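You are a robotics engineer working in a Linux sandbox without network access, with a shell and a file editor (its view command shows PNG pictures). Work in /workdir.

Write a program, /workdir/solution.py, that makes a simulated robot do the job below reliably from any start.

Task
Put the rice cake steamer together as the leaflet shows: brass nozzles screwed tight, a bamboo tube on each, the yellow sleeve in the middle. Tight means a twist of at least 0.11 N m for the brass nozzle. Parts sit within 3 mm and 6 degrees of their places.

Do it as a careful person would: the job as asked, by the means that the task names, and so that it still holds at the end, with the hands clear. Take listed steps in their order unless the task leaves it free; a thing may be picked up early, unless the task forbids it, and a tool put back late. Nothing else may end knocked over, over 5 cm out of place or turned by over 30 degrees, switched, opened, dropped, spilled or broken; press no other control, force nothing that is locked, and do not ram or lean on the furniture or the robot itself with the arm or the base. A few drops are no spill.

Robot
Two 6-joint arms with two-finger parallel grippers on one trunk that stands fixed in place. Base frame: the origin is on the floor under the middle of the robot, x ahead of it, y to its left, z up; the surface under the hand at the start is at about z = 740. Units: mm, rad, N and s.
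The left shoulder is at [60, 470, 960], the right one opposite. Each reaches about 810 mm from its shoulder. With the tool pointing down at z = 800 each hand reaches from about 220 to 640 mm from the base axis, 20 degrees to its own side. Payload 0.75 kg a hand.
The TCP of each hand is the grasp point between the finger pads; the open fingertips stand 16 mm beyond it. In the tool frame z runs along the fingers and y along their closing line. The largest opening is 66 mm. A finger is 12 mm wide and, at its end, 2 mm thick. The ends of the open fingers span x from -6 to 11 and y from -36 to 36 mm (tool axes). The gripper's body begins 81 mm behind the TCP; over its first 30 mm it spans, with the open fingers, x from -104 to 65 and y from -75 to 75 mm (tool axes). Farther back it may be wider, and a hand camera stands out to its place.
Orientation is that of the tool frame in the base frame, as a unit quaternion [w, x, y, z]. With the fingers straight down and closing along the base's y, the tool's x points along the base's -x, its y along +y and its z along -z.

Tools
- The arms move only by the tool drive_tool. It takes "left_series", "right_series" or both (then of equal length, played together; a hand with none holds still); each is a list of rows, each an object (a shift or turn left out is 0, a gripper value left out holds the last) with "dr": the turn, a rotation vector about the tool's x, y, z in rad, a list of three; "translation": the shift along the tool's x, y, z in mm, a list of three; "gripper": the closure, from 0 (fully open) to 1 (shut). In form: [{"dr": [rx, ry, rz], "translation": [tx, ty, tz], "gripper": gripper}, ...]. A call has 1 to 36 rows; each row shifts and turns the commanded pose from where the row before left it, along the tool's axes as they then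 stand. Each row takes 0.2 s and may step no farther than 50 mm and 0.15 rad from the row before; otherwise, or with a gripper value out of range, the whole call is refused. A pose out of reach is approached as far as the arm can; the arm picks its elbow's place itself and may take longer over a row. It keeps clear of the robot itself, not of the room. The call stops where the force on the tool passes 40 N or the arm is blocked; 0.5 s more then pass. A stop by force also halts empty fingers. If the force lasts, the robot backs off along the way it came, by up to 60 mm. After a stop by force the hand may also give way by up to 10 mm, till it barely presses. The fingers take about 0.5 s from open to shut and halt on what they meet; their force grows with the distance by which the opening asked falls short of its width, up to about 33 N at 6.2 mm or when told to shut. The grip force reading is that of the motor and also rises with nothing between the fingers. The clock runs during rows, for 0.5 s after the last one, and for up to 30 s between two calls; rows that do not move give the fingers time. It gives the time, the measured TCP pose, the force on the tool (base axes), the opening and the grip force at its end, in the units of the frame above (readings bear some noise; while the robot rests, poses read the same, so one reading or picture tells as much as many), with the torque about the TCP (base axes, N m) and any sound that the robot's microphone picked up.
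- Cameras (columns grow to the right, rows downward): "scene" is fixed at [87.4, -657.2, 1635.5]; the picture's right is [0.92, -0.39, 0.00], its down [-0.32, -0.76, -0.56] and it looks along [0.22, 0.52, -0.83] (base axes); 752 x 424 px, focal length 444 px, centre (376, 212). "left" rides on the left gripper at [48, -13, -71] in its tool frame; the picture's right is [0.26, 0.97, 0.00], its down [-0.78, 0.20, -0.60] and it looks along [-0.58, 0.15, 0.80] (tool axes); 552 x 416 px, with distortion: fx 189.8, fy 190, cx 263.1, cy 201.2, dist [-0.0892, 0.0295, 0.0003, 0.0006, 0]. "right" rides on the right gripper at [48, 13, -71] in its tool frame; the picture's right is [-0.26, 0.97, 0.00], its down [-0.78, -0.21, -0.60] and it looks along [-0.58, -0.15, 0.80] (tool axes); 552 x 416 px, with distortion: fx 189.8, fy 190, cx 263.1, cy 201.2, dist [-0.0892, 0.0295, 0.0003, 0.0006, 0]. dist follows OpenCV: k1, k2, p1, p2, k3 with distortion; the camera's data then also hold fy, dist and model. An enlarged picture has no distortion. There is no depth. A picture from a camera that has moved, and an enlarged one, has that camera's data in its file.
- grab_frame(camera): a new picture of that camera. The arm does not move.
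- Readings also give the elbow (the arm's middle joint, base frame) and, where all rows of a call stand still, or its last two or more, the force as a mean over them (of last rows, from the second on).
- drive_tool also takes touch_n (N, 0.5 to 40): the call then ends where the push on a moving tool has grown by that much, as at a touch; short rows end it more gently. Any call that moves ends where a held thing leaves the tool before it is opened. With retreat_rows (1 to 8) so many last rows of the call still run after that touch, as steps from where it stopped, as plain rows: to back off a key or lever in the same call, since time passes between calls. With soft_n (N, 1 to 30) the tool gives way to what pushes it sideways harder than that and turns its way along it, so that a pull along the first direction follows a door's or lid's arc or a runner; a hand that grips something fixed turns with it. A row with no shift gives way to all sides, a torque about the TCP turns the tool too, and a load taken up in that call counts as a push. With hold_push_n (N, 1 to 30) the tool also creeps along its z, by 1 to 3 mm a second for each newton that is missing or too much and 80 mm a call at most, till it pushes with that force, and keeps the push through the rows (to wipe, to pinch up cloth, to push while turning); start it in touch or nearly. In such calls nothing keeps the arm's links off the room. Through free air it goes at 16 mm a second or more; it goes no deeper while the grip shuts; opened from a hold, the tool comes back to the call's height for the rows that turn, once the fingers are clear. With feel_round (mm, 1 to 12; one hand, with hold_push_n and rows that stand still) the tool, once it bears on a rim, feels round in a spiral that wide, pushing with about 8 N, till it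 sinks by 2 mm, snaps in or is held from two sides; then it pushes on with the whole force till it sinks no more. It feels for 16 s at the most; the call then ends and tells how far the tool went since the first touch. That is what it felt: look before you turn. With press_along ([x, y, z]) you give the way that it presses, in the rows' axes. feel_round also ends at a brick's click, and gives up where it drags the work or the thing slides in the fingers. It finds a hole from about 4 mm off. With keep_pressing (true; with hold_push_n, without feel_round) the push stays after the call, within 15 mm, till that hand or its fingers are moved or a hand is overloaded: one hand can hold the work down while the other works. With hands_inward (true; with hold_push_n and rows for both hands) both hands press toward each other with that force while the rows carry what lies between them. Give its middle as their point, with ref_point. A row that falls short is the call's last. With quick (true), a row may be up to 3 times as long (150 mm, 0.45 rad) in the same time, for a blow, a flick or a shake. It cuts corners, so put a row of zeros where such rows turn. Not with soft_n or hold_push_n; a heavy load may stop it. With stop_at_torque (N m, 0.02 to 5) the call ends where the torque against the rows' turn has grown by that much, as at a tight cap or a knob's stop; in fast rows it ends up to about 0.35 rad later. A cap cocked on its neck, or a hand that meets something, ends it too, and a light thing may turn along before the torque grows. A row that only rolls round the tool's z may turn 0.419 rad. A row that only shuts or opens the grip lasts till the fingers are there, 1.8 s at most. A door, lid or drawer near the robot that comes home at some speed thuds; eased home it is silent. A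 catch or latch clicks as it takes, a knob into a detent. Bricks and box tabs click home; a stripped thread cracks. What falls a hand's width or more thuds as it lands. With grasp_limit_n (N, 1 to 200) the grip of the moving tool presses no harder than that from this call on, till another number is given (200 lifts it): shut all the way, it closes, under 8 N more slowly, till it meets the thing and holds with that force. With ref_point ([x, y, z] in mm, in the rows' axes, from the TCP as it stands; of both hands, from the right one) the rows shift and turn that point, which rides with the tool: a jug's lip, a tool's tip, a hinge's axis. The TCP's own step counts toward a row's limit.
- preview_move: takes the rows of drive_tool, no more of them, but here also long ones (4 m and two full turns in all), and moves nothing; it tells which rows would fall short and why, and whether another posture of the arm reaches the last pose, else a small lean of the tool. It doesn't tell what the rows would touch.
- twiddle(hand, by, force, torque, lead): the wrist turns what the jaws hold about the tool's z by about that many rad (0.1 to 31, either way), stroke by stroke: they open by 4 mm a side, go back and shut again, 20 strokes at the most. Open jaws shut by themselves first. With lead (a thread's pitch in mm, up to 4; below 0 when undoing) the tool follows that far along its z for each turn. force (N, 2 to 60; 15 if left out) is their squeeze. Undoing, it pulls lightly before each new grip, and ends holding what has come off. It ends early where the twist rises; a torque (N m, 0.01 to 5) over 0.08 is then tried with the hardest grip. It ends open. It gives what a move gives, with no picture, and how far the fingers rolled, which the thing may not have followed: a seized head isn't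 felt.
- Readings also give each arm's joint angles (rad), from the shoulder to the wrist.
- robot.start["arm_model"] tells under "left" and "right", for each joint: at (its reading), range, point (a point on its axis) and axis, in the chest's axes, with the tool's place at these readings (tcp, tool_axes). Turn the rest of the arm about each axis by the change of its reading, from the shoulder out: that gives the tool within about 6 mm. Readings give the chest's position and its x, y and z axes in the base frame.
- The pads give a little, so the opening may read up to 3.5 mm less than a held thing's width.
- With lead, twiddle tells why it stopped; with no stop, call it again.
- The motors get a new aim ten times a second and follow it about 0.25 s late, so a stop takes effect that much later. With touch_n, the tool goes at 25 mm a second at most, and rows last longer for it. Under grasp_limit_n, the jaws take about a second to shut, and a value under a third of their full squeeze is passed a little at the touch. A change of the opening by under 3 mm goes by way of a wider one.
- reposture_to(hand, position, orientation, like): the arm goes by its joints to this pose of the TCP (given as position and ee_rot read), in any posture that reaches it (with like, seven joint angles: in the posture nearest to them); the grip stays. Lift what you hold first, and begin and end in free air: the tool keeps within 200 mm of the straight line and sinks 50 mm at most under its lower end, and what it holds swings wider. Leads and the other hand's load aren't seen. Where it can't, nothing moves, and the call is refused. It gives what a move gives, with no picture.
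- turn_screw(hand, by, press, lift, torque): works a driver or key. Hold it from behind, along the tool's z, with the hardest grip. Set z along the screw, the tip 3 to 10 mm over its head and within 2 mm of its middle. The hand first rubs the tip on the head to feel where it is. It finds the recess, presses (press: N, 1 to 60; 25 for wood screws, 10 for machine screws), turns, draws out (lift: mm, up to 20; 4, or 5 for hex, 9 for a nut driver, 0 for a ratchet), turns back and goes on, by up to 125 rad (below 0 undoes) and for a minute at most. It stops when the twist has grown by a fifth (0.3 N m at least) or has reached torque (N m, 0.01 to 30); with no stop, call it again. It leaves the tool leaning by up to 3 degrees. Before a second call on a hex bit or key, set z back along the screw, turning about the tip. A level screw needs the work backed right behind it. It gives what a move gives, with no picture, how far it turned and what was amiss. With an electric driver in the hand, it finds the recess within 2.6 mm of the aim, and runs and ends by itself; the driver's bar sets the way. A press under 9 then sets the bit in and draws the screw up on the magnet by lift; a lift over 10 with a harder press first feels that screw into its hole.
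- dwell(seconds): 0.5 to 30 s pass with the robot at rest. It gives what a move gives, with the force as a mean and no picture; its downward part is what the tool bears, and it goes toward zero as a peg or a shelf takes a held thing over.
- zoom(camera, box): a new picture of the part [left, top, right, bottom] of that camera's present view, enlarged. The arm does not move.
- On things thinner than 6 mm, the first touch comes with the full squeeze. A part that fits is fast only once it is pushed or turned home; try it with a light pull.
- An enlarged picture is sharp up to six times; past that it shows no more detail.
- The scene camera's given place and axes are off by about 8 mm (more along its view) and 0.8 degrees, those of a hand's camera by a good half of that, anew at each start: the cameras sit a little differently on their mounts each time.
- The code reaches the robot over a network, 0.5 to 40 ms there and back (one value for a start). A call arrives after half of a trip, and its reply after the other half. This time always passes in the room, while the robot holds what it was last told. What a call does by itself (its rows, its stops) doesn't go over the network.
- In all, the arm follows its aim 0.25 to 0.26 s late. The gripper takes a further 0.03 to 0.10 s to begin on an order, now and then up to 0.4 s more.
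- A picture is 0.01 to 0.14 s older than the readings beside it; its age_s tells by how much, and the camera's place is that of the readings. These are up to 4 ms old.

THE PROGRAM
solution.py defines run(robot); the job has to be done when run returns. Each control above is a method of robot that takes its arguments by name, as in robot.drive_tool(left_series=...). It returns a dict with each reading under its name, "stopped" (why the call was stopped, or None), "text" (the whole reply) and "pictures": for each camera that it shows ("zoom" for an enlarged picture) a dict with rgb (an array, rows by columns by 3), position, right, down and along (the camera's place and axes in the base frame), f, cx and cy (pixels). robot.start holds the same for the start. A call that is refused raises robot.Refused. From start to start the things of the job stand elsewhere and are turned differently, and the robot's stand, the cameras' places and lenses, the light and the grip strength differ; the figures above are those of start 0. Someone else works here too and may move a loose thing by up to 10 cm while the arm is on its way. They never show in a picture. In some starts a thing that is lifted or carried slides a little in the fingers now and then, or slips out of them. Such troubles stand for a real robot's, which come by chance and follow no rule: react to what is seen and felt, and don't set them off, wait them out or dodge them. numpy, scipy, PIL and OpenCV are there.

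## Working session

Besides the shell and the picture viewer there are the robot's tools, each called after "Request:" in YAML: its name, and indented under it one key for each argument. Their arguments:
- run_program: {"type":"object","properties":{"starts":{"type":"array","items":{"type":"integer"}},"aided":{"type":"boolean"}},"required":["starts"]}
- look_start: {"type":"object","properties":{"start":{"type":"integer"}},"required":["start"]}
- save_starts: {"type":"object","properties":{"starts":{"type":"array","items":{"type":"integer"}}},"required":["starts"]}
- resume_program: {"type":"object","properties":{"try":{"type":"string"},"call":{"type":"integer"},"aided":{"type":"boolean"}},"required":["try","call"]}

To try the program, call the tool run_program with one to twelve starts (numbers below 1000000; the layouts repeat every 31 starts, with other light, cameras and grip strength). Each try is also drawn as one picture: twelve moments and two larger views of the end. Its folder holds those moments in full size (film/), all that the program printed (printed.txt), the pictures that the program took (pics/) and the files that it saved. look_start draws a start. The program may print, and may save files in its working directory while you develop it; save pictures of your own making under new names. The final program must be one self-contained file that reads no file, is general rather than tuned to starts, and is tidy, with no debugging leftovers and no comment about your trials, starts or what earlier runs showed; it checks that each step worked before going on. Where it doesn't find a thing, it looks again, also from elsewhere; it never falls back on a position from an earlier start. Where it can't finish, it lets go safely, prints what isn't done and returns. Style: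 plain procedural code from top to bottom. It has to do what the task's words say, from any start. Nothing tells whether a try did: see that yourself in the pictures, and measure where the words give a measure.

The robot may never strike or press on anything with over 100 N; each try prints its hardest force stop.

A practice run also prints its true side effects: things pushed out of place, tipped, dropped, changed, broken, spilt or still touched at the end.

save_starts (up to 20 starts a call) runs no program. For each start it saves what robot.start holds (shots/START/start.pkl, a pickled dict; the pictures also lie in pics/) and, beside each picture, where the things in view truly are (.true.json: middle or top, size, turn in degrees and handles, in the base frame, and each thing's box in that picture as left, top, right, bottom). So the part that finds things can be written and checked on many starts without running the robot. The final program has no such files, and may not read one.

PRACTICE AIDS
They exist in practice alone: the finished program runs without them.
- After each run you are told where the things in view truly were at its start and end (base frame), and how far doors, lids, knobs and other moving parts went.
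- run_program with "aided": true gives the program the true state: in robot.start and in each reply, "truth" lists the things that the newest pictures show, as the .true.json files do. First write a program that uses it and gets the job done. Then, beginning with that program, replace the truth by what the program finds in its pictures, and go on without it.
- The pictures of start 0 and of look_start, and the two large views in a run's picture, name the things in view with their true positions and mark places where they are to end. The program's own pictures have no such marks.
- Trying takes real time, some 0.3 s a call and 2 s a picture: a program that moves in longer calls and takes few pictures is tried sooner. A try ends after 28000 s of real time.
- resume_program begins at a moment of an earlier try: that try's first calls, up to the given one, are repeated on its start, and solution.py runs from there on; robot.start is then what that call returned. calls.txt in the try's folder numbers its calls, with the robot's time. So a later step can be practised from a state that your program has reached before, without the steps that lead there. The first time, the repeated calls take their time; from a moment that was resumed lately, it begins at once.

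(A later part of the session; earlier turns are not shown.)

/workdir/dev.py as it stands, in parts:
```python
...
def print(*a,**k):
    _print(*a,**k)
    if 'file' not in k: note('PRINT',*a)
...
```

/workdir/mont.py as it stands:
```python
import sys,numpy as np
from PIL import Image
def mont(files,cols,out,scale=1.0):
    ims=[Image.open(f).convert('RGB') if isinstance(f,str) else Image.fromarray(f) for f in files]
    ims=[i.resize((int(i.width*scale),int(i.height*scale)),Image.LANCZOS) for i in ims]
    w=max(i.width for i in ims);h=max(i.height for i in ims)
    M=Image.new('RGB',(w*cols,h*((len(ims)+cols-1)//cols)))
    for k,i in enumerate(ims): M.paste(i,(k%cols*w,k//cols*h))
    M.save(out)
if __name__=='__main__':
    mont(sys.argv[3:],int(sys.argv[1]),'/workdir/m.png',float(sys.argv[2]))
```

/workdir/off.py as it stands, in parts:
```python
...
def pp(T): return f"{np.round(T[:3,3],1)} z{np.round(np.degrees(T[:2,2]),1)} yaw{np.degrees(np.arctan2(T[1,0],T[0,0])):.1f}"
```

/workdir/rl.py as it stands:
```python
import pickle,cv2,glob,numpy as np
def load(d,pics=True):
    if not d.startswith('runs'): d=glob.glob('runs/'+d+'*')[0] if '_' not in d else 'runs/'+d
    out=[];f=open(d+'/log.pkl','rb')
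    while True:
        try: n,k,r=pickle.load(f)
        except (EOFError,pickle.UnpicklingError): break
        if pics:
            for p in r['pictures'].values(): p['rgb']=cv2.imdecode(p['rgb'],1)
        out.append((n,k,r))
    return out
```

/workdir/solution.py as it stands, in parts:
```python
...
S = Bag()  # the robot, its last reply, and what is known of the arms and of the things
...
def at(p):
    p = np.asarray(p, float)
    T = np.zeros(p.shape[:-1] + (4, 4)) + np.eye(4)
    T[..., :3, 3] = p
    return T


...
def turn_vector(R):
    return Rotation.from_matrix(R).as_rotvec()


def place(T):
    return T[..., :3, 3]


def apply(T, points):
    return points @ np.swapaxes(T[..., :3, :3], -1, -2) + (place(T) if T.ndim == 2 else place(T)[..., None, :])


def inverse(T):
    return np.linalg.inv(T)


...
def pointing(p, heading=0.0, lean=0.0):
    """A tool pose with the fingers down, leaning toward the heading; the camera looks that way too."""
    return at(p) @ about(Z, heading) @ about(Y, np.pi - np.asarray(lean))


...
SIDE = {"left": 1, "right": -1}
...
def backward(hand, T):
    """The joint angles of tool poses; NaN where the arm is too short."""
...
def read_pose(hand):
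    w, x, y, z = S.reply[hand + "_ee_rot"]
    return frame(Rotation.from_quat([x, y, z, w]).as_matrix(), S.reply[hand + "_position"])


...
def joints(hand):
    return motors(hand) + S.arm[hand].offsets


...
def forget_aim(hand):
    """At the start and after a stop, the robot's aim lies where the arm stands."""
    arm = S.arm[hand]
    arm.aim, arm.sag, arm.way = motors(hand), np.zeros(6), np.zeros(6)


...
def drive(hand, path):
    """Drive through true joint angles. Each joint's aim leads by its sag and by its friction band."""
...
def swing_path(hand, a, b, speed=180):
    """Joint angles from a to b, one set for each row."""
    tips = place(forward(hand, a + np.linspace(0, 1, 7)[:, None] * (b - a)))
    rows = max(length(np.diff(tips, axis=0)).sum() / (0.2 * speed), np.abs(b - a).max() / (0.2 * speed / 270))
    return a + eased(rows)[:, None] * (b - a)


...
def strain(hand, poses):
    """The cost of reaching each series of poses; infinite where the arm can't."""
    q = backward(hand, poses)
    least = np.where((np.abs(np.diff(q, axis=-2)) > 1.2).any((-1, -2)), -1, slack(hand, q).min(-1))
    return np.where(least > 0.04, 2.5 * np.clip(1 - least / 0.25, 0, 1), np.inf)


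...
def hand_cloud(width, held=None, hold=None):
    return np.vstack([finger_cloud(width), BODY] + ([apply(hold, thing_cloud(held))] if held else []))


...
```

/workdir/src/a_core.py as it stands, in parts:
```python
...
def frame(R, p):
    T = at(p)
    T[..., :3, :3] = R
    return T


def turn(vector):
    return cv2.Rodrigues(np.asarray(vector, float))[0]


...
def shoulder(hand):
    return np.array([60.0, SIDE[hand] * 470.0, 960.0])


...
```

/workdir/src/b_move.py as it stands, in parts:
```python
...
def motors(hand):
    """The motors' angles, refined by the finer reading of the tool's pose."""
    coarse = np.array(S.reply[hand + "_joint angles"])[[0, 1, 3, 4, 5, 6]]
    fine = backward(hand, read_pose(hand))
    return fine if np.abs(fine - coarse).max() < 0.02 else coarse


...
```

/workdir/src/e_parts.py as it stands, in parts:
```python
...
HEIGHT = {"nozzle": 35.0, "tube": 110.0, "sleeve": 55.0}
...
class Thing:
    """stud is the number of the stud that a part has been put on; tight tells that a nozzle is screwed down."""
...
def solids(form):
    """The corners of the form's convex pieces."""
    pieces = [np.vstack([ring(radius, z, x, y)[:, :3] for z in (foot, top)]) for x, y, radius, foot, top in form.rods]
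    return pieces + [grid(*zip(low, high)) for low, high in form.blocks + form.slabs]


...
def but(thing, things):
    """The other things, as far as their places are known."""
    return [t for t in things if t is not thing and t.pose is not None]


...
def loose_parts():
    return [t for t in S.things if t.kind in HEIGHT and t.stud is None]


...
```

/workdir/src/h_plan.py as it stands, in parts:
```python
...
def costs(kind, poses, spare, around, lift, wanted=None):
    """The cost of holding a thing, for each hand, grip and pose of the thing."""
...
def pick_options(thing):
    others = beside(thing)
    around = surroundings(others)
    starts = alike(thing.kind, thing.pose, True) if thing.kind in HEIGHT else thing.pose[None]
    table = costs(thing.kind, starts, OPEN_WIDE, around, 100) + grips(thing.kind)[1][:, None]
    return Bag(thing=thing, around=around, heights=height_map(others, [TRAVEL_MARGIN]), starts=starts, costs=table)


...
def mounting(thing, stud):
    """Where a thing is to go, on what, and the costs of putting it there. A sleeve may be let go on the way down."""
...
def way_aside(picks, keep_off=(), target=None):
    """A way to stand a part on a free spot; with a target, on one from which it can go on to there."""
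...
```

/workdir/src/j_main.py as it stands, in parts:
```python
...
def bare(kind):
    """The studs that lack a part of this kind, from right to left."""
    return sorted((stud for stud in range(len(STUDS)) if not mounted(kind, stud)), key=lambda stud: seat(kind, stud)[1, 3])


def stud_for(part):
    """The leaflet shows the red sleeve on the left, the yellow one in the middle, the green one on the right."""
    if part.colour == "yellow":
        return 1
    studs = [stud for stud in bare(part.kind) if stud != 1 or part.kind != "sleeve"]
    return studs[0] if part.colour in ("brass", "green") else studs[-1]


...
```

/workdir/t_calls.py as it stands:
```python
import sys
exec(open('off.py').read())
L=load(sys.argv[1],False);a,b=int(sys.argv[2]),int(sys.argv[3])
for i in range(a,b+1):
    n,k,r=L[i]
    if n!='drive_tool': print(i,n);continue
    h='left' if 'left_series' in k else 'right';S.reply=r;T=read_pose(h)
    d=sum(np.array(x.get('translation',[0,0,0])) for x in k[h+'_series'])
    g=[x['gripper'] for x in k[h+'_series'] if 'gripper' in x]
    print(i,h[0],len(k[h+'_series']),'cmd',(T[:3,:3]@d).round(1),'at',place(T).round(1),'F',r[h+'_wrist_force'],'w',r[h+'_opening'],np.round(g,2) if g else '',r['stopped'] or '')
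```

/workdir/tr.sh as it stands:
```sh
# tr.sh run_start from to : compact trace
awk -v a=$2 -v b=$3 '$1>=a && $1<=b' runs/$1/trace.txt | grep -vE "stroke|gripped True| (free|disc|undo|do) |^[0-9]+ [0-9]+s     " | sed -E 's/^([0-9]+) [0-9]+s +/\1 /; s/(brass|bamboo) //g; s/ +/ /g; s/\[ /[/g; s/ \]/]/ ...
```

View /workdir/runs/023_start10/film.png

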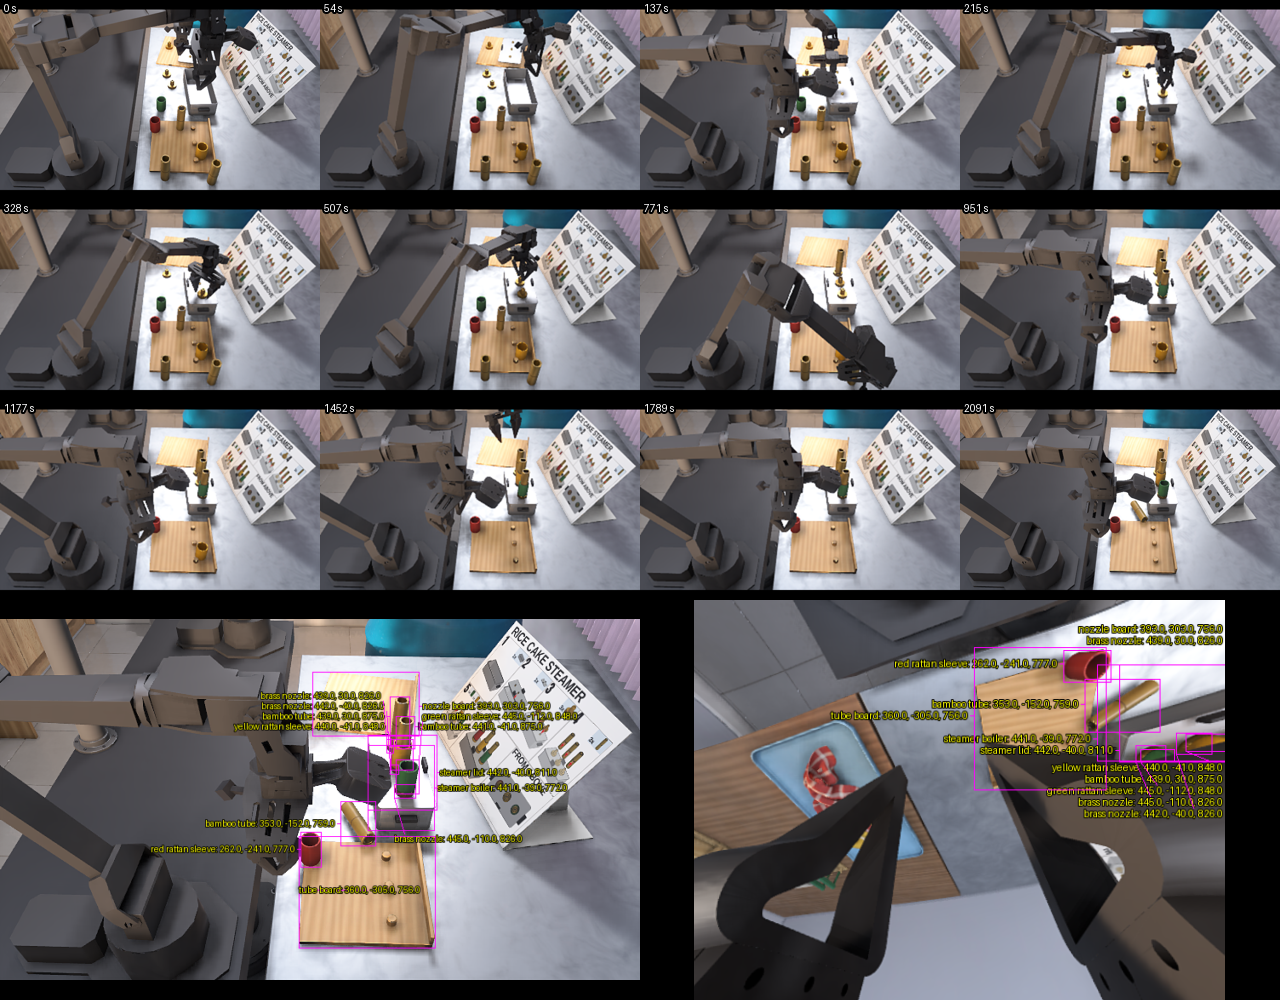

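```bash
cd /workdir; cat > x_probe.py <<'E'

def run(robot):
    import pickle
    S.robot, S.reply = robot, robot.start
    S.arm = {hand: Bag(offsets=np.zeros(6)) for hand in SIDE}
    for hand in SIDE: forget_aim(hand)
    rng=np.random.default_rng(1);out=[]
    def ask(hand,T):
        A=read_pose(hand);top=at(150*Z)@T
        rows=[]
        for P,Q in ((A,top),(top,T)):
            d=inverse(P)@Q;rows.append({"translation":place(d).tolist(),"dr":turn_vector(d[:3,:3]).tolist()})
        try: r=robot.preview_move(**{hand+'_series':rows})['text']
        except robot.Refused as e: r='REFUSED '+str(e)
        out.append((hand,T,r))
    for hand in SIDE:
        step=swing_path(hand,joints(hand),backward(hand,pointing([300,SIDE[hand]*300,1050])));drive(hand,step)
    n=0
    while n<700:
        hand='right' if n%4 else 'left'
        T=pointing([rng.uniform(150,330),-SIDE[hand]*rng.uniform(-600,80),rng.uniform(760,900)],rng.uniform(-np.pi,np.pi),np.radians(rng.uniform(0,80)))
        if not np.isfinite(strain(hand,(at(np.linspace(0,150,4)[:,None]*Z)@T)[None])[0]): continue
        if apply(T,hand_cloud(66))[:,2].min()<742: continue
        ask(hand,T);n+=1
    pickle.dump(out,open('probe.pkl','wb'))
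E
cat src/*.py x_probe.py > solution.py
```

```text
(no output)
```

Request:
run_program:
  starts: [10]

```text
start 10: the program ran to its end; ended at 8 s after 702 calls; force stops 0; side effects: none; picture: runs/024_start10/film.png
truly, at the start (base frame, mm): steamer boiler middle [441.0, -40.0, 772.0], turned -86.0 degrees; steamer lid middle [432.0, 296.0, 764.0], turned -100.0 degrees; bamboo tube middle [302.0, -432.0, 795.0], turned 177.0 degrees; red rattan sleeve middle [262.0, -241.0, 777.0], turned 122.0 degrees; bamboo tube middle [451.0, -442.0, 795.0], turned 84.0 degrees; yellow rattan sleeve middle [423.0, -353.0, 777.0], turned -47.0 degrees; bamboo tube middle [356.0, -232.0, 805.0], turned 163.0 degrees; green rattan sleeve middle [282.0, -122.0, 767.0], turned 134.0 degrees; brass nozzle middle [328.0, 20.0, 757.0], turned 53.0 degrees; brass nozzle middle [303.0, 99.0, 757.0], turned 41.0 degrees; brass nozzle middle [314.0, 330.0, 767.0], turned 132.0 degrees; tube board middle [360.0, -305.0, 756.0], turned -90.0 degrees; steamer leaflet middle [689.0, 23.0, 873.0], turned -79.0 degrees; nozzle board middle [393.0, 303.0, 756.0], turned -100.0 degrees
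truly, at the end (base frame, mm): steamer boiler middle [441.0, -40.0, 772.0], turned -86.0 degrees; steamer lid middle [432.0, 296.0, 764.0], turned -100.0 degrees; bamboo tube middle [302.0, -432.0, 795.0], turned 177.0 degrees; red rattan sleeve middle [262.0, -241.0, 777.0], turned 122.0 degrees; bamboo tube middle [451.0, -442.0, 795.0], turned 84.0 degrees; yellow rattan sleeve middle [423.0, -353.0, 777.0], turned -47.0 degrees; bamboo tube middle [356.0, -232.0, 805.0], turned 163.0 degrees; green rattan sleeve middle [282.0, -122.0, 767.0], turned 134.0 degrees; brass nozzle middle [328.0, 20.0, 757.0], turned 53.0 degrees; brass nozzle middle [303.0, 99.0, 757.0], turned 41.0 degrees; brass nozzle middle [314.0, 330.0, 767.0], turned 132.0 degrees; tube board middle [360.0, -305.0, 756.0], turned -90.0 degrees; nozzle board middle [393.0, 303.0, 756.0], turned -100.0 degrees
```

```bash
cd /workdir; cat > t_probe.py <<'E'
exec(open('off.py').read())
import re,collections
P=pickle.load(open('runs/024_start10/probe.pkl','rb'))
c=collections.Counter(re.sub(r'-?[0-9.]+','#',r)[:230] for h,T,r in P)
for k,v in c.most_common(14): print(v,repr(k))
E
python t_probe.py
```

```text
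520 'every row is in reach'
71 "right hand would fall short: row # (row #: the arm would meet the robot's body; short by # mm and # rad; no clear posture reaches the last pose from here)"
35 "right hand would fall short: row # (row #: the arm would meet the robot's body; short by # mm and # rad; no clear posture reaches the last pose from here; it does with the tool turned by [#, #, #] rad about the base axes)"
27 'right hand would fall short: row #, # (row #: joint # at its end (# is at the shoulder); short by # mm and # rad; another posture of the arm reaches the last pose)'
15 "left hand would fall short: row # (row #: the arm would meet the robot's body; short by # mm and # rad; no clear posture reaches the last pose from here)"
11 'left hand would fall short: row #, # (row #: joint # at its end (# is at the shoulder); short by # mm and # rad; another posture of the arm reaches the last pose)'
10 "left hand would fall short: row # (row #: the arm would meet the robot's body; short by # mm and # rad; no clear posture reaches the last pose from here; it does with the tool turned by [#, #, #] rad about the base axes)"
6 'right hand would fall short: row #, # (row #: joint # at its end (# is at the shoulder); short by # mm and # rad; no clear posture reaches the last pose from here)'
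2 'left hand would fall short: row #, # (row #: joint # at its end (# is at the shoulder); short by # mm and # rad; no clear posture reaches the last pose from here)'
2 'right hand would fall short: row #, # (row #: joint # at its end (# is at the shoulder); short by # mm and # rad; no clear posture reaches the last pose from here; it does with the tool turned by [#, #, #] rad about the base axes)'
1 "right hand would fall short: row # (row #: the arm would meet the robot's body; short by # mm and # rad; another posture of the arm reaches the last pose)"
```

```bash
cd /workdir; cat > t_probe.py <<'E'
exec(open('off.py').read())
import re,collections
P=pickle.load(open('runs/024_start10/probe.pkl','rb'))
P=[(h,T,'body' in r,float(re.search(r'short by ([0-9.]+)',r)[1]) if 'body' in r else 0) for h,T,r in P if 'joint' not in r]
hit=np.array([p[2] for p in P]);Ts=np.array([p[1] for p in P]);C=apply(Ts,hand_cloud(66))
res=[]
for x0 in range(160,240,4):
  for z0 in range(800,900,4):
    d=np.minimum(x0-C[...,0],z0-C[...,2]).max(1)
    res.append((((d>0)!=hit).sum(),x0,z0,((d<0)&hit).sum()))
print(sorted(res)[:6])
_,x0,z0,_=min(res);d=np.minimum(x0-C[...,0],z0-C[...,2]).max(1)
for k in np.where((d>0)!=hit)[0]: 
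    T=Ts[k];print(P[k][0],hit[k],P[k][3],round(d[k],1),place(T).round(),'wrist',apply(T,-200*Z).round())
E
python t_probe.py
```

```text
[(np.int64(16), 176, 832, np.int64(3)), (np.int64(17), 168, 832, np.int64(9)), (np.int64(17), 172, 836, np.int64(5)), (np.int64(18), 168, 836, np.int64(8)), (np.int64(18), 172, 832, np.int64(8)), (np.int64(18), 176, 836, np.int64(1))]
left False 0 1.9 [165. -30. 847.] wrist [ 188.   -9. 1045.]
right False 0 2.1 [ 250. -312.  789.] wrist [ 211. -198.  949.]
right False 0 8.5 [226. -37. 852.] wrist [ 76.  61. 943.]
right True 76.0 -2.3 [ 156. -386.  851.] wrist [  83. -257.  985.]
left False 0 9.7 [192.   0. 858.] wrist [ 13. -45. 935.]
right True 30.0 -19.9 [ 164. -560.  870.] wrist [ 177. -644. 1051.]
left False 0 6.8 [241. 576. 854.] wrist [155. 744. 921.]
right True 7.0 -1.1 [ 228. -584.  794.] wrist [ 256. -544.  988.]
right False 0 6.1 [ 254. -208.  789.] wrist [ 181. -204.  975.]
right False 0 0.8 [276. -52. 773.] wrist [192. -97. 949.]
right False 0 4.7 [ 213. -208.  865.] wrist [  30. -172.  937.]
left False 0 0.3 [200. 202. 823.] wrist [ 135.  215. 1011.]
right False 0 6.5 [192.  64. 849.] wrist [ 91. -76. 950.]
left False 0 11.9 [242.  71. 806.] wrist [125.  85. 967.]
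right False 0 4.0 [ 261. -181.  777.] wrist [ 196. -116.  955.]
right False 0 9.4 [198.  54. 860.] wrist [ 79. -89. 933.]
```

```bash
cd /workdir; python t_calls.py 023_start10 76 116; cat > t_j.py <<'E'
import sys
exec(open('off.py').read())
L=load(sys.argv[1],False);a,b=int(sys.argv[2]),int(sys.argv[3]);h=sys.argv[4]
S.reply=L[0][2];aim=read_pose(h)
for i in range(1,b+1):
    n,k,r=L[i]
    if n!='drive_tool' or h+'_series' not in k: continue
    for x in k[h+'_series']: aim=aim@frame(turn(x.get('dr',[0,0,0])),x.get('translation',[0,0,0]))
    S.reply=r
    if r['stopped'] or 'out of reach' in r['text']: aim=read_pose(h)
    if i>=a: q=motors(h);print(i,'q',(q*1000).round(0),'lead',((backward(h,aim)-q)*1000).round(0),'z',r[h+'_position'][2],r[h+'_wrist_force'])
E
python t_j.py 023_start10 80 116 left
```

```text
76 dwell
77 zoom
78 l 8 cmd [-62.2 -90.5 -24.9] at [388.2 -40.7 860. ] F [-6.7, 7.4, -1.8] w 7.6  
79 l 2 cmd [  2.    0.1 -12.7] at [392.6 -44.2 853.1] F [1.6, -0.8, 0.4] w 7.6  
80 dwell
81 zoom
82 l 2 cmd [-1.5 -0.4  7.4] at [390.6 -40.4 842.8] F [5.9, -7.9, -3.4] w 7.6  
83 l 2 cmd [-1.9 -1.  -8.9] at [388.7 -41.8 845.8] F [-6.3, 9.5, -1.2] w 7.6  
84 l 2 cmd [ 3.5 -0.3 -7.5] at [389.5 -43.  838.8] F [-6.5, 7.8, -1.7] w 7.6  
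85 l 2 cmd [ 1.2 -0.   9.1] at [391.1 -44.5 835.2] F [7.1, -9.4, -3.5] w 7.6  
86 l 2 cmd [-0.9  2.3  1.6] at [389.5 -41.6 832.7] F [8.1, -10.9, -4.9] w 7.6  
87 l 2 cmd [ 1.4 -2.6  6.7] at [389.3 -40.8 833.9] F [0.7, -0.1, -6.1] w 7.6  
88 l 2 cmd [-0.7  0.2 -9.1] at [391.2 -42.9 840.2] F [-5.6, 6.4, -3.6] w 7.6  
89 l 2 cmd [-1.   1.9 -4.7] at [392.  -43.4 839.4] F [0.5, -1.0, -1.8] w 7.6  
90 l 2 cmd [-1.7 -2.7 13. ] at [388.8 -42.4 837.8] F [8.4, -10.2, -5.2] w 7.6  
91 l 2 cmd [  2.4   1.5 -13.1] at [389.3 -42.9 837.8] F [-5.5, 6.9, -1.6] w 7.6  
92 l 2 cmd [ 0.7  0.3 -2.4] at [390.4 -42.3 837.9] F [-4.5, 6.1, -2.7] w 7.6  
93 l 2 cmd [-0.5 -1.  -2.5] at [391.6 -42.7 837.7] F [-6.6, 8.5, -1.1] w 7.6  
94 l 2 cmd [ 2.7 -3.3 40.3] at [392.6 -43.5 853.4] F [1.1, 0.2, -5.7] w 7.6  
95 l 8 cmd [59.2 93.1 30. ] at [452.5  44.2 892.2] F [9.2, -8.1, -3.5] w 7.6  
96 dwell
97 zoom
98 l 8 cmd [-63.2 -87.4 -39.1] at [390.9 -39.9 866.4] F [-6.2, 8.3, -2.1] w 7.6  
99 l 3 cmd [ -2.7  -1.7 -19.8] at [390.3 -42.9 849. ] F [-4.7, 5.8, -1.4] w 7.6  
100 dwell
101 zoom
102 l 2 cmd [ 0.2  0.8 -9.9] at [391.3 -44.8 843.4] F [0.5, -1.0, 0.6] w 7.6  
103 l 2 cmd [-0.1  1.7 -3.6] at [390.9 -42.3 836.8] F [-3.2, 3.8, -1.7] w 7.6  
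104 l 2 cmd [-0.8 -0.9 11.3] at [389.1 -42.2 836.4] F [2.7, -3.7, -3.5] w 7.6  
105 l 2 cmd [ -0.3   0.1 -10.2] at [389.  -42.  836.3] F [-2.4, 3.8, -1.4] w 7.6  
106 l 2 cmd [ 0.4 -0.7  1.3] at [389.  -42.1 836.3] F [-2.4, 2.9, -1.6] w 7.6  
107 l 2 cmd [ 0.3 -0.7  1.3] at [389.  -42.5 838.6] F [-5.9, 9.0, -1.7] w 7.6  
108 l 2 cmd [ 0.8  1.  -4.1] at [388.6 -44.7 837.2] F [-2.8, 2.8, -1.2] w 7.6  
109 l 2 cmd [3.4 0.5 9.8] at [390.4 -44.3 834.6] F [5.5, -8.9, -2.2] w 7.6  
110 l 2 cmd [-0.6  2.4 -2.7] at [390.6 -42.2 831.3] F [5.7, -8.2, -3.8] w 7.6  
111 l 2 cmd [ -2.5  -0.1 -13.7] at [390.4 -41.9 830.9] F [-3.6, 5.6, 0.7] w 7.6  
112 l 2 cmd [-1.3 -0.8 -3.2] at [389.9 -41.3 828.3] F [-2.5, 3.8, 2.7] w 7.6  
113 l 2 cmd [-0.1 -1.5 -2.3] at [391.  -43.  828.1] F [-5.1, 6.2, 4.4] w 7.6  
114 l 2 cmd [-2.9  1.9 -4.5] at [391.  -43.  828.1] F [-4.1, 7.4, 6.2] w 7.6  
115 l 2 cmd [-1.7  0.4 -2.3] at [391.1 -43.  828.1] F [-2.9, 4.6, 10.7] w 7.5  
116 l 1 cmd [0. 0. 0.] at [391.  -42.8 828.1] F [-0.9, 1.6, -0.8] w 22.6 [0.65] 
82 q [ 937.  831. 1038.  219.  982. -656.] lead [  3. -23.   4.  -3.  -8.  -6.] z 842.8 [5.9, -7.9, -3.4]
83 q [ 941.  832. 1025.  217.  999. -647.] lead [ 2.  3. -8. -0. -5. -5.] z 845.8 [-6.3, 9.5, -1.2]
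84 q [ 941.  850. 1013.  215.  996. -645.] lead [ -2.   2.  -3.   2. -16.  -7.] z 838.8 [-6.5, 7.8, -1.7]
85 q [ 938.  850. 1031.  229.  961. -661.] lead [ -4. -29.  15.   4. -15. -11.] z 835.2 [7.1, -9.4, -3.5]
86 q [ 938.  845. 1047.  229.  958. -658.] lead [ -4. -34.  12.   4. -12. -14.] z 832.7 [8.1, -10.9, -4.9]
87 q [ 936.  845. 1043.  233.  969. -666.] lead [ -2. -34.  -6.   0.  -5.  -6.] z 833.9 [0.7, -0.1, -6.1]
88 q [ 934.  844. 1024.  235.  982. -670.] lead [-0. -8. -7. -2. -3. -2.] z 840.2 [-5.6, 6.4, -3.6]
89 q [ 935.  844. 1027.  232.  973. -670.] lead [-1. -9.  6.  0. -5. -3.] z 839.4 [0.5, -1.0, -1.8]
90 q [ 939.  836. 1047.  230.  962. -664.] lead [  0. -30.   2.   3.  -7.  -9.] z 837.8 [8.4, -10.2, -5.2]
91 q [ 938.  837. 1047.  233.  958. -669.] lead [-4. -3. -8. -0. -8. -3.] z 837.8 [-5.5, 6.9, -1.6]
92 q [ 935.  835. 1050.  236.  955. -671.] lead [ -2.   4. -14.  -3.  -5.  -1.] z 837.9 [-4.5, 6.1, -2.7]
93 q [ 936.  837. 1047.  231.  952. -668.] lead [  1.   9. -16.  -6.  -2.  -4.] z 837.7 [-6.6, 8.5, -1.1]
94 q [ 936.  818. 1030.  225.  981. -661.] lead [  2. -33. -14.  -5.   0.   1.] z 853.4 [1.1, 0.2, -5.7]
95 q [ 741.  672. 1167.  289. 1037. -866.] lead [ -2. -29.   2.  -6.  -4.  -8.] z 892.2 [9.2, -8.1, -3.5]
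98 q [ 935.  793. 1030.  216. 1015. -655.] lead [  3.   8. -21.  -7.   2.   2.] z 866.4 [-6.2, 8.3, -2.1]
99 q [ 939.  827. 1024.  220.  993. -650.] lead [ 1.  5. -8.  5. -4. -3.] z 849.0 [-4.7, 5.8, -1.4]
102 q [ 939.  834. 1033.  225.  965. -654.] lead [ 1.  8. -2. -0. -0. -8.] z 843.4 [0.5, -1.0, 0.6]
103 q [ 940.  845. 1030.  212.  973. -656.] lead [ 2.  6. -8. -5.  6. -7.] z 836.8 [-3.2, 3.8, -1.7]
104 q [ 944.  845. 1032.  208.  977. -654.] lead [  1. -17.  -1.  -0.   2.  -8.] z 836.4 [2.7, -3.7, -3.5]
105 q [ 943.  845. 1030.  208.  980. -654.] lead [  1.   6. -13.  -0.   5.  -8.] z 836.3 [-2.4, 3.8, -1.4]
106 q [ 944.  846. 1030.  208.  980. -654.] lead [  1.   8. -20.  -0.  10.  -8.] z 836.3 [-2.4, 2.9, -1.6]
107 q [ 943.  846. 1022.  210.  990. -657.] lead [  1.  10. -20.  -2.   6.  -6.] z 838.6 [-5.9, 9.0, -1.7]
108 q [ 943.  853. 1014.  221.  988. -657.] lead [ -3.   2.   4.  -1. -13.  -5.] z 837.2 [-2.8, 2.8, -1.2]
109 q [ 943.  851. 1027.  212.  967. -659.] lead [ -5. -22.  10.  -4. -11.  -3.] z 834.6 [5.5, -8.9, -2.2]
110 q [ 943.  851. 1039.  206.  958. -650.] lead [ -6. -21.   6.   3.  -2. -12.] z 831.3 [5.7, -8.2, -3.8]
111 q [ 938.  852. 1039.  222.  960. -662.] lead [-3.  6. -2.  4. -4. -8.] z 830.9 [-3.6, 5.6, 0.7]
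112 q [ 939.  855. 1040.  219.  960. -662.] lead [ 1.  7. -3. -4. -9. -7.] z 828.3 [-2.5, 3.8, 2.7]
113 q [ 940.  858. 1037.  220.  952. -664.] lead [  3.   9.   0.  -5. -11.  -6.] z 828.1 [-5.1, 6.2, 4.4]
114 q [ 940.  858. 1037.  220.  952. -664.] lead [  5.  11.  10.  -5. -11.  -6.] z 828.1 [-4.1, 7.4, 6.2]
115 q [ 940.  857. 1039.  217.  949. -659.] lead [  6.  14.  12.  -2.  -7. -10.] z 828.1 [-2.9, 4.6, 10.7]
116 q [ 940.  856. 1041.  217.  948. -659.] lead [  6.  15.  10.  -2.  -6. -10.] z 828.1 [-0.9, 1.6, -0.8]
```

```bash
cd /workdir; python t_j.py 023_start10 72 83 left; python - <<'E'
from rl import load
L=load('023_start10',False)
for i in range(78,83):
    r=L[i][2];print(i,L[i][0],r.get('time'),r.get('left_position'),L[i][1] if i in(79,82) else '')
E
```

```text
72 q [  273.   406.  2122.   611.   658. -1936.] lead [ -5.   7.   8. -20.  -8.  14.] z 780.2 [-0.2, 0.1, 4.5]
73 q [  266.   230.  2099.   487.   849. -1771.] lead [  2. -20. -11. -21.  -8.  17.] z 845.3 [-0.1, -0.6, -7.2]
74 q [ 742.  631. 1104.  258. 1150. -809.] lead [  3.   5. -12.  -9.  -2.   4.] z 930.7 [-7.9, 6.8, -3.7]
75 q [ 742.  673. 1170.  280. 1047. -845.] lead [-2.  5.  4. -1. -7. -5.] z 890.1 [1.6, -0.9, 0.4]
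78 q [ 937.  818. 1002.  223. 1046. -639.] lead [ -0.   3.  -6.   0. -11.  -7.] z 860.0 [-6.7, 7.4, -1.8]
79 q [ 931.  831. 1006.  241. 1006. -656.] lead [  0.   3.  10.  -3. -10.  -6.] z 853.1 [1.6, -0.8, 0.4]
82 q [ 937.  831. 1038.  219.  982. -656.] lead [  3. -23.   4.  -3.  -8.  -6.] z 842.8 [5.9, -7.9, -3.4]
83 q [ 941.  832. 1025.  217.  999. -647.] lead [ 2.  3. -8. -0. -5. -5.] z 845.8 [-6.3, 9.5, -1.2]
78 drive_tool 129.8 [388.2, -40.7, 860.0] 
79 drive_tool 130.7 [392.6, -44.2, 853.1] {'left_series': [{'translation': [4.528302349382557, 2.1078673308941234, 11.859051220907759], 'dr': [0.000930219537110971, -0.009893605961912005, -0.002226570578860716]}, {}]}
80 dwell 131.8 [392.5, -44.1, 852.6] 
81 zoom None None 
82 drive_tool 132.8 [390.6, -40.4, 842.8] {'left_series': [{'translation': [-2.8157906452269117, -1.5257011118472406, -6.807173671470991], 'dr': [-0.02396895015331265, -0.0066786798650672295, 0.019511951130003112]}, {}]}
```

```bash
cd /workdir; sh tr.sh 023_start0 0 330 | grep -E "PRINT|STEP|SURVEY|grasp|EVENT|lowered" | cut -c1-140 | head -24; cat > t_ck.py <<'E'
exec(open('off.py').read())
def setstate(d):
    al=[]
    for v in d.pop('all'): t=Thing(v['kind'],v['colour']);vars(t).update(v);al.append(t)
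    vars(S).update(d);S.things,S.boards=al[:-2],al[-2:];S.boiler,S.lid=al[:2];S.held=None
def ck(run,n): setstate(pickle.load(open(f'runs/{run}/ck{n}.pkl','rb')))
def plot(name='m.png',extra=()):
    im=np.full((700,1300,3),255,np.uint8)
    def px(p): return np.c_[650-p[:,1],850-p[:,0]].astype(np.int32)
    for t in S.boards+but(None,S.things):
        col={'red':(0,0,255),'green':(0,160,0),'yellow':(0,200,255),'brass':(0,100,150),'bamboo':(100,180,200)}.get(t.colour,(0,0,0))
        for pc in solids(t.form): cv2.polylines(im,[cv2.convexHull(px(apply(t.pose,pc)))],True,col,1+(t.kind in HEIGHT))
    for c in S.clutter: cv2.polylines(im,[cv2.convexHull(px(c))],True,(200,0,200),1)
    for h in SIDE: cv2.circle(im,tuple(int(v) for v in px(shoulder(h)[None])[0]),572,(200,200,200),1)
    for c in extra:
        for u in px(c): cv2.circle(im,tuple(int(v) for v in u),1,(255,0,0),-1)
    cv2.imwrite(name,im)
E
python - <<'E'
exec(open('t_ck.py').read())
ck('023_start0',111)
print(pp(S.boiler.pose),pp(S.lid.pose))
p=pick_options(S.lid);t=mounting(S.lid,None)
print(p.costs[...,0].round(1));print(t.costs.min(2).round(1))
plot()
E
```

```text
63 SURVEY 0 [[0.4,-0.3,0.1,0.4,-1.4,1.2],[0.2,-0.0,-0.2,-1.9,1.4,3.5]]
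63 STEP drawing the boiler within reach 
63 grasp right tube lean 35 cost 1.3 [351. -232.8 740.] yaw120 to [465. -375. 750.] yaw90
85 lowered 2.2 in 8 [0.4 -1. 2.2] [-6.8,-1.9,15.6]
89 STEP drawing the boiler within reach 
89 grasp right boiler lean 0 cost 0.0 [482.6 -123.9 740.] yaw87 to 
111 STEP lid on 
111 grasp left nozzle lean 0 cost 9.5 [325.7 240.5 750.] yaw-90 to [542.5 -21.7 752.8] z[-12.1 33.1] yaw-70
137 lowered -0.2 in 7 [0.6 0.3 -0.2] [1.9,-0.4,1.9]
141 STEP lid on 
141 grasp right nozzle lean 10 cost 2.8 [314.3 52. 750.] yaw60 to [435. -225. 740.5] yaw30
166 lowered 1.1 in 9 [2.5 0.1 1.1] [-1.2,-0.2,13.5]
170 STEP lid on 
170 grasp right tube lean 35 cost 1.1 [583.9 -72.7 740.] yaw60 to [540. -195. 740.] yaw70
194 lowered 1.9 in 8 [2.9 -2.8 1.9] [6.0,1.3,7.1]
198 STEP lid on 
198 grasp right nozzle lean 20 cost 6.3 [543.8 -25.7 740.7] yaw41 to [345. -285. 740.5] yaw160
227 lowered 0.7 in 6 [0.5 0. 0.7] [-6.6,-1.9,17.3]
231 STEP lid on 
231 grasp left nozzle lean 0 cost 9.7 [335.6 347.2 740.] yaw-60 to [558.6 -36.2 752.8] z[-17.6 30.5] yaw-60
254 lowered 0.6 in 5 [0.8 1.4 0.6] [-5.5,5.3,1.4]
258 STEP lid on 
258 grasp right nozzle lean 30 cost 11.8 [565.3 -43.1 740.9] yaw60 to [465. -480. 750.5] yaw50
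285 lowered 0.9 in 10 [1.5 -0.9 0.9] [-2.2,1.6,12.6]
[377.1 -94.5 738.2] z[ 0. -0.] yaw30.1 [470.  163.6 750. ] z[0. 0.] yaw88.5
[[0.  0.  0.5 0.5 1.  1.  1.7 1.5 1.7 1.7 5.6 4.5 inf 5.  inf 5.5]
 [inf inf inf inf inf inf inf inf inf inf inf inf inf inf inf inf]]
[[inf inf inf inf inf inf inf inf inf inf inf inf inf inf inf inf]
 [0.  0.  0.  0.  0.  0.  0.3 1.9 0.  0.  0.  0.  0.  0.  1.9 0.3]]
```

View /workdir/m.png

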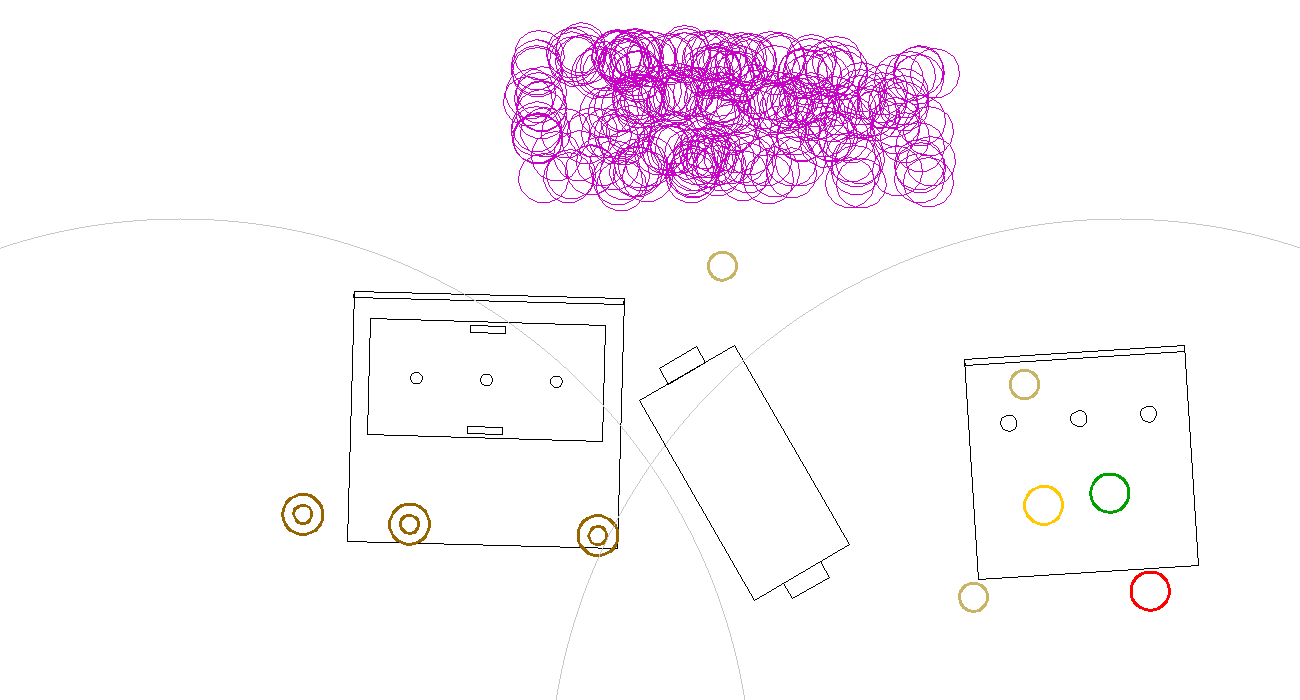

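```bash
cd /workdir; sh tr.sh 023_start1 0 620 | grep -E "PRINT|STEP|SURVEY|grasp|EVENT|lowered" | cut -c1-140 | grep -v STEP| head -24; python - <<'E'
exec(open('t_ck.py').read())
ck('023_start1',494)
for t in loose_parts():
    if t.kind=='nozzle': n=t;print(pp(t.pose))
p=pick_options(n);t=mounting(n,bare('nozzle')[0])
print(p.costs.min(2).round(1));print(t.costs.min(2).round(1));print(np.isfinite(p.costs).sum(2))
print(way_aside(p,[S.boiler.pose],t),way_aside(p,[S.boiler.pose]) is not None)
plot('m0.png')
ck('023_start9',1046)
for n in loose_parts():
  print(n,pp(n.pose))
  p=pick_options(n);t=mounting(n,stud_for(n))
  print(p.costs.min(2).round(1));print(t.costs.min(2).round(1))
plot('m1.png')
E
python mont.py 1 0.8 m0.png m1.png
```

```text
63 SURVEY 0 [[-0.2,-0.3,0.2,0.1,-0.3,-1.2],[-1.0,-0.2,-0.2,2.6,0.1,0.8]]
63 grasp left boiler lean 12 cost 0.6 [474.4 27.3 740.] yaw171 to 
81 grasp left lid lean 0 cost 0.3 [504.3 327.8 750.] yaw86 to [376.1 19.5 797.7] yaw79
107 lowered 2.1 in 10 [0.1 -0.5 2.1] [-4.2,6.9,11.1]
114 grasp left nozzle lean 10 cost 0.9 [310. 190.1 740.] yaw-20 to [363. -48. 813.5] yaw-30
139 lowered 9.3 in 10 [0.1 -0. 9.3] [-2.7,5.6,-1.7]
154 lowered -0.2 in 9 [0.1 1.2 -0.2] [-1.0,1.4,2.6]
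367 grasp left nozzle lean 0 cost 0.3 [312.9 265.1 740.] yaw20 to [372.9 21.2 813.5] yaw0
394 lowered -0.5 in 10 [-0.1 0.8 -0.5] [-1.5,3.5,2.4]
494 grasp right red sleeve lean 40 cost 1.4 [440.9 -153.5 750.] yaw140 to [495. -285. 750.] yaw140
519 lowered 1.1 in 9 [-0.6 -0.1 1.1] [3.9,-1.0,12.7]
523 grasp right tube lean 45 cost 2.3 [592. -112. 740.] yaw10 to [570. 15. 740.] yaw40
550 lowered 2.2 in 9 [2.5 0.1 2.2] [-4.3,-4.9,7.8]
554 grasp left tube lean 35 cost 1.6 [570.7 16.7 741.3] yaw-36 to [570. 135. 740.] yaw-20
580 lowered 2.5 in 7 [2.8 -0.2 2.5] [1.3,-0.3,9.6]
584 grasp left tube lean 35 cost 1.6 [571.6 134.1 742.7] yaw-20 to [570. 15. 740.] yaw-40
611 lowered 3.6 in 9 [2.4 0.3 3.6] [1.0,-0.5,9.6]
[337.  466.6 746. ] z[-19.5   2.2] yaw180.0
[[inf inf inf inf inf inf inf]
 [inf inf inf inf inf inf inf]]
[[0.  0.  0.  0.  0.  0.  4. ]
 [inf inf 0.5 0.  1.1 5.3 inf]]
[[0 0 0 0 0 0 0]
 [0 0 0 0 0 0 0]]
None False
yellow sleeve [ 349.1 -126.1  759.1] z[-28.3  49.8] yaw-63.1
[[inf inf inf inf inf inf inf inf inf inf inf inf inf inf inf inf inf inf inf inf inf inf inf inf]
 [inf inf inf inf inf inf inf inf inf inf inf inf inf inf inf inf inf inf inf inf inf inf inf inf]]
[[ 5.4  inf  3.3  4.9  1.6  1.6  3.7  inf  3.3  3.8  0.5  0.5  7.3  inf  7.3 11.8  2.6  2.6  4.   inf  3.8  6.2  1.5  1.5]
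 [ 4.9  inf  4.8  4.9  1.6  1.6  3.7  inf  4.9  3.8  0.5  0.5  7.3  inf  7.5 11.8  2.6  2.6  4.   inf  4.8  4.9  1.5  1.5]]
```

View /workdir/m.png

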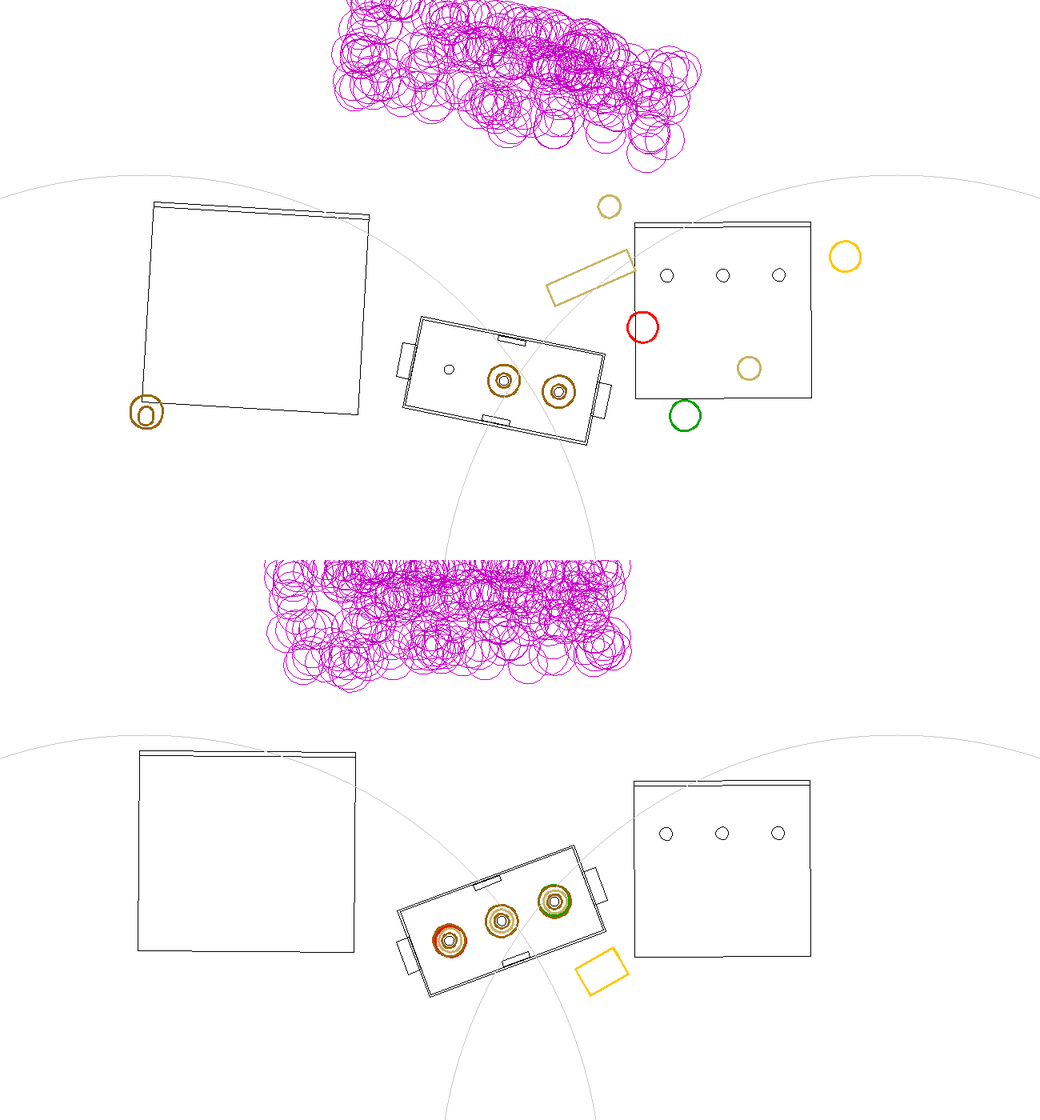

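```bash
cd /workdir; ls runs/023_start9/ | grep -E "d08[0-9][0-9]_tube"; cat dims.py | head -50; python mont.py 2 1.15 runs/023_start9/d0827_tube.jpg runs/023_start9/d0845_tube.jpg runs/023_start8/d0897_tube.jpg runs/023_start8/d1106_tube.jpg
```

```text
d0812_tube.jpg
d0818_tube.jpg
d0827_tube.jpg
d0845_tube.jpg
exec(open('off.py').read())
def dimfit(views,make,d,Ts,sd,reaches=(4,3,2,1.5,1,.7,.5,.4,.4),pose=(4,4,4,1,1,2)):
    global hidden
    names=list(d);x0=np.array([d[k] for k in names],float);x=x0.copy();n=len(x);T0=[T.copy() for T in Ts];Ts=list(Ts)
    firm=np.r_[[1/sd.get(k,1.5)**2 for k in names],np.tile(1/np.r_[pose[:3],np.radians(pose[3:])]**2,len(views))]
    real=hidden
    for it,reach in enumerate(reaches):
        mk=lambda x:make(Bag(**dict(zip(names,x))));rows=[]
        for i,(v,T) in enumerate(zip(views,Ts)):
            eye=apply(inverse(T),v.camera[:3,3]);hidden=lambda f,e,p:np.zeros(len(p),bool)
            E=outline(mk(x),eye);D=[]
            for e in np.eye(n):
                E2=outline(mk(x+1e-5*e),eye);D.append((E2[:,:3]-E[:,:3])/1e-5@T[:3,:3].T if len(E2)==len(E) else 0*E[:,:3])
            hidden=real;P=apply(T,E[:,:3]);ok=~hidden(mk(x),eye,E[:,:3])&lookup(v.usable,project(v,P)[0],False)
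            off,clear,pull,scale=match_edges(v,P[ok],E[ok,3:]@T[:3,:3].T,reach)
            J=np.zeros((ok.sum(),len(firm)));J[:,:n]=np.stack([(a[ok]*pull).sum(1) for a in D],1)*(it>=2)
            J[:,n+6*i:n+6*i+6]=np.c_[pull,np.cross(P[ok]-T[:3,3],pull)];rows.append(np.c_[off,clear,scale,J])
        rows=np.vstack(rows);off,clear,scale,J=rows[:,0],rows[:,1],rows[:,2],rows[:,3:];sp=np.hypot(.1,.4/scale)
        away=np.r_[x-x0,np.concatenate([np.r_[T[:3,3]-A[:3,3],turn_vector(T[:3,:3]@A[:3,:3].T)] for T,A in zip(Ts,T0)])];st=0*firm
        for lo in (.6,.4,.25,.25):
            w=clear/(1+((off-J@st)/np.maximum(lo*reach,sp))**2)**2/sp**2/3;H=J.T@(J*w[:,None])+np.diag(firm);st=np.linalg.solve(H,J.T@(w*off)-firm*away)
        x=x+st[:n];Ts=[frame(turn(s[3:])@T[:3,:3],T[:3,3]+s[:3]) for T,s in zip(Ts,st[n:].reshape(-1,6))]
    e=np.sqrt(np.diag(np.linalg.inv(H)))
    print(' '.join(f'{k}={a:.2f}±{b:.2f}' for k,a,b in zip(names,x,e)));print(st[n:].size//6,np.round([T[:3,3] for T in Ts],1).tolist())
    return mk(x),Ts
```

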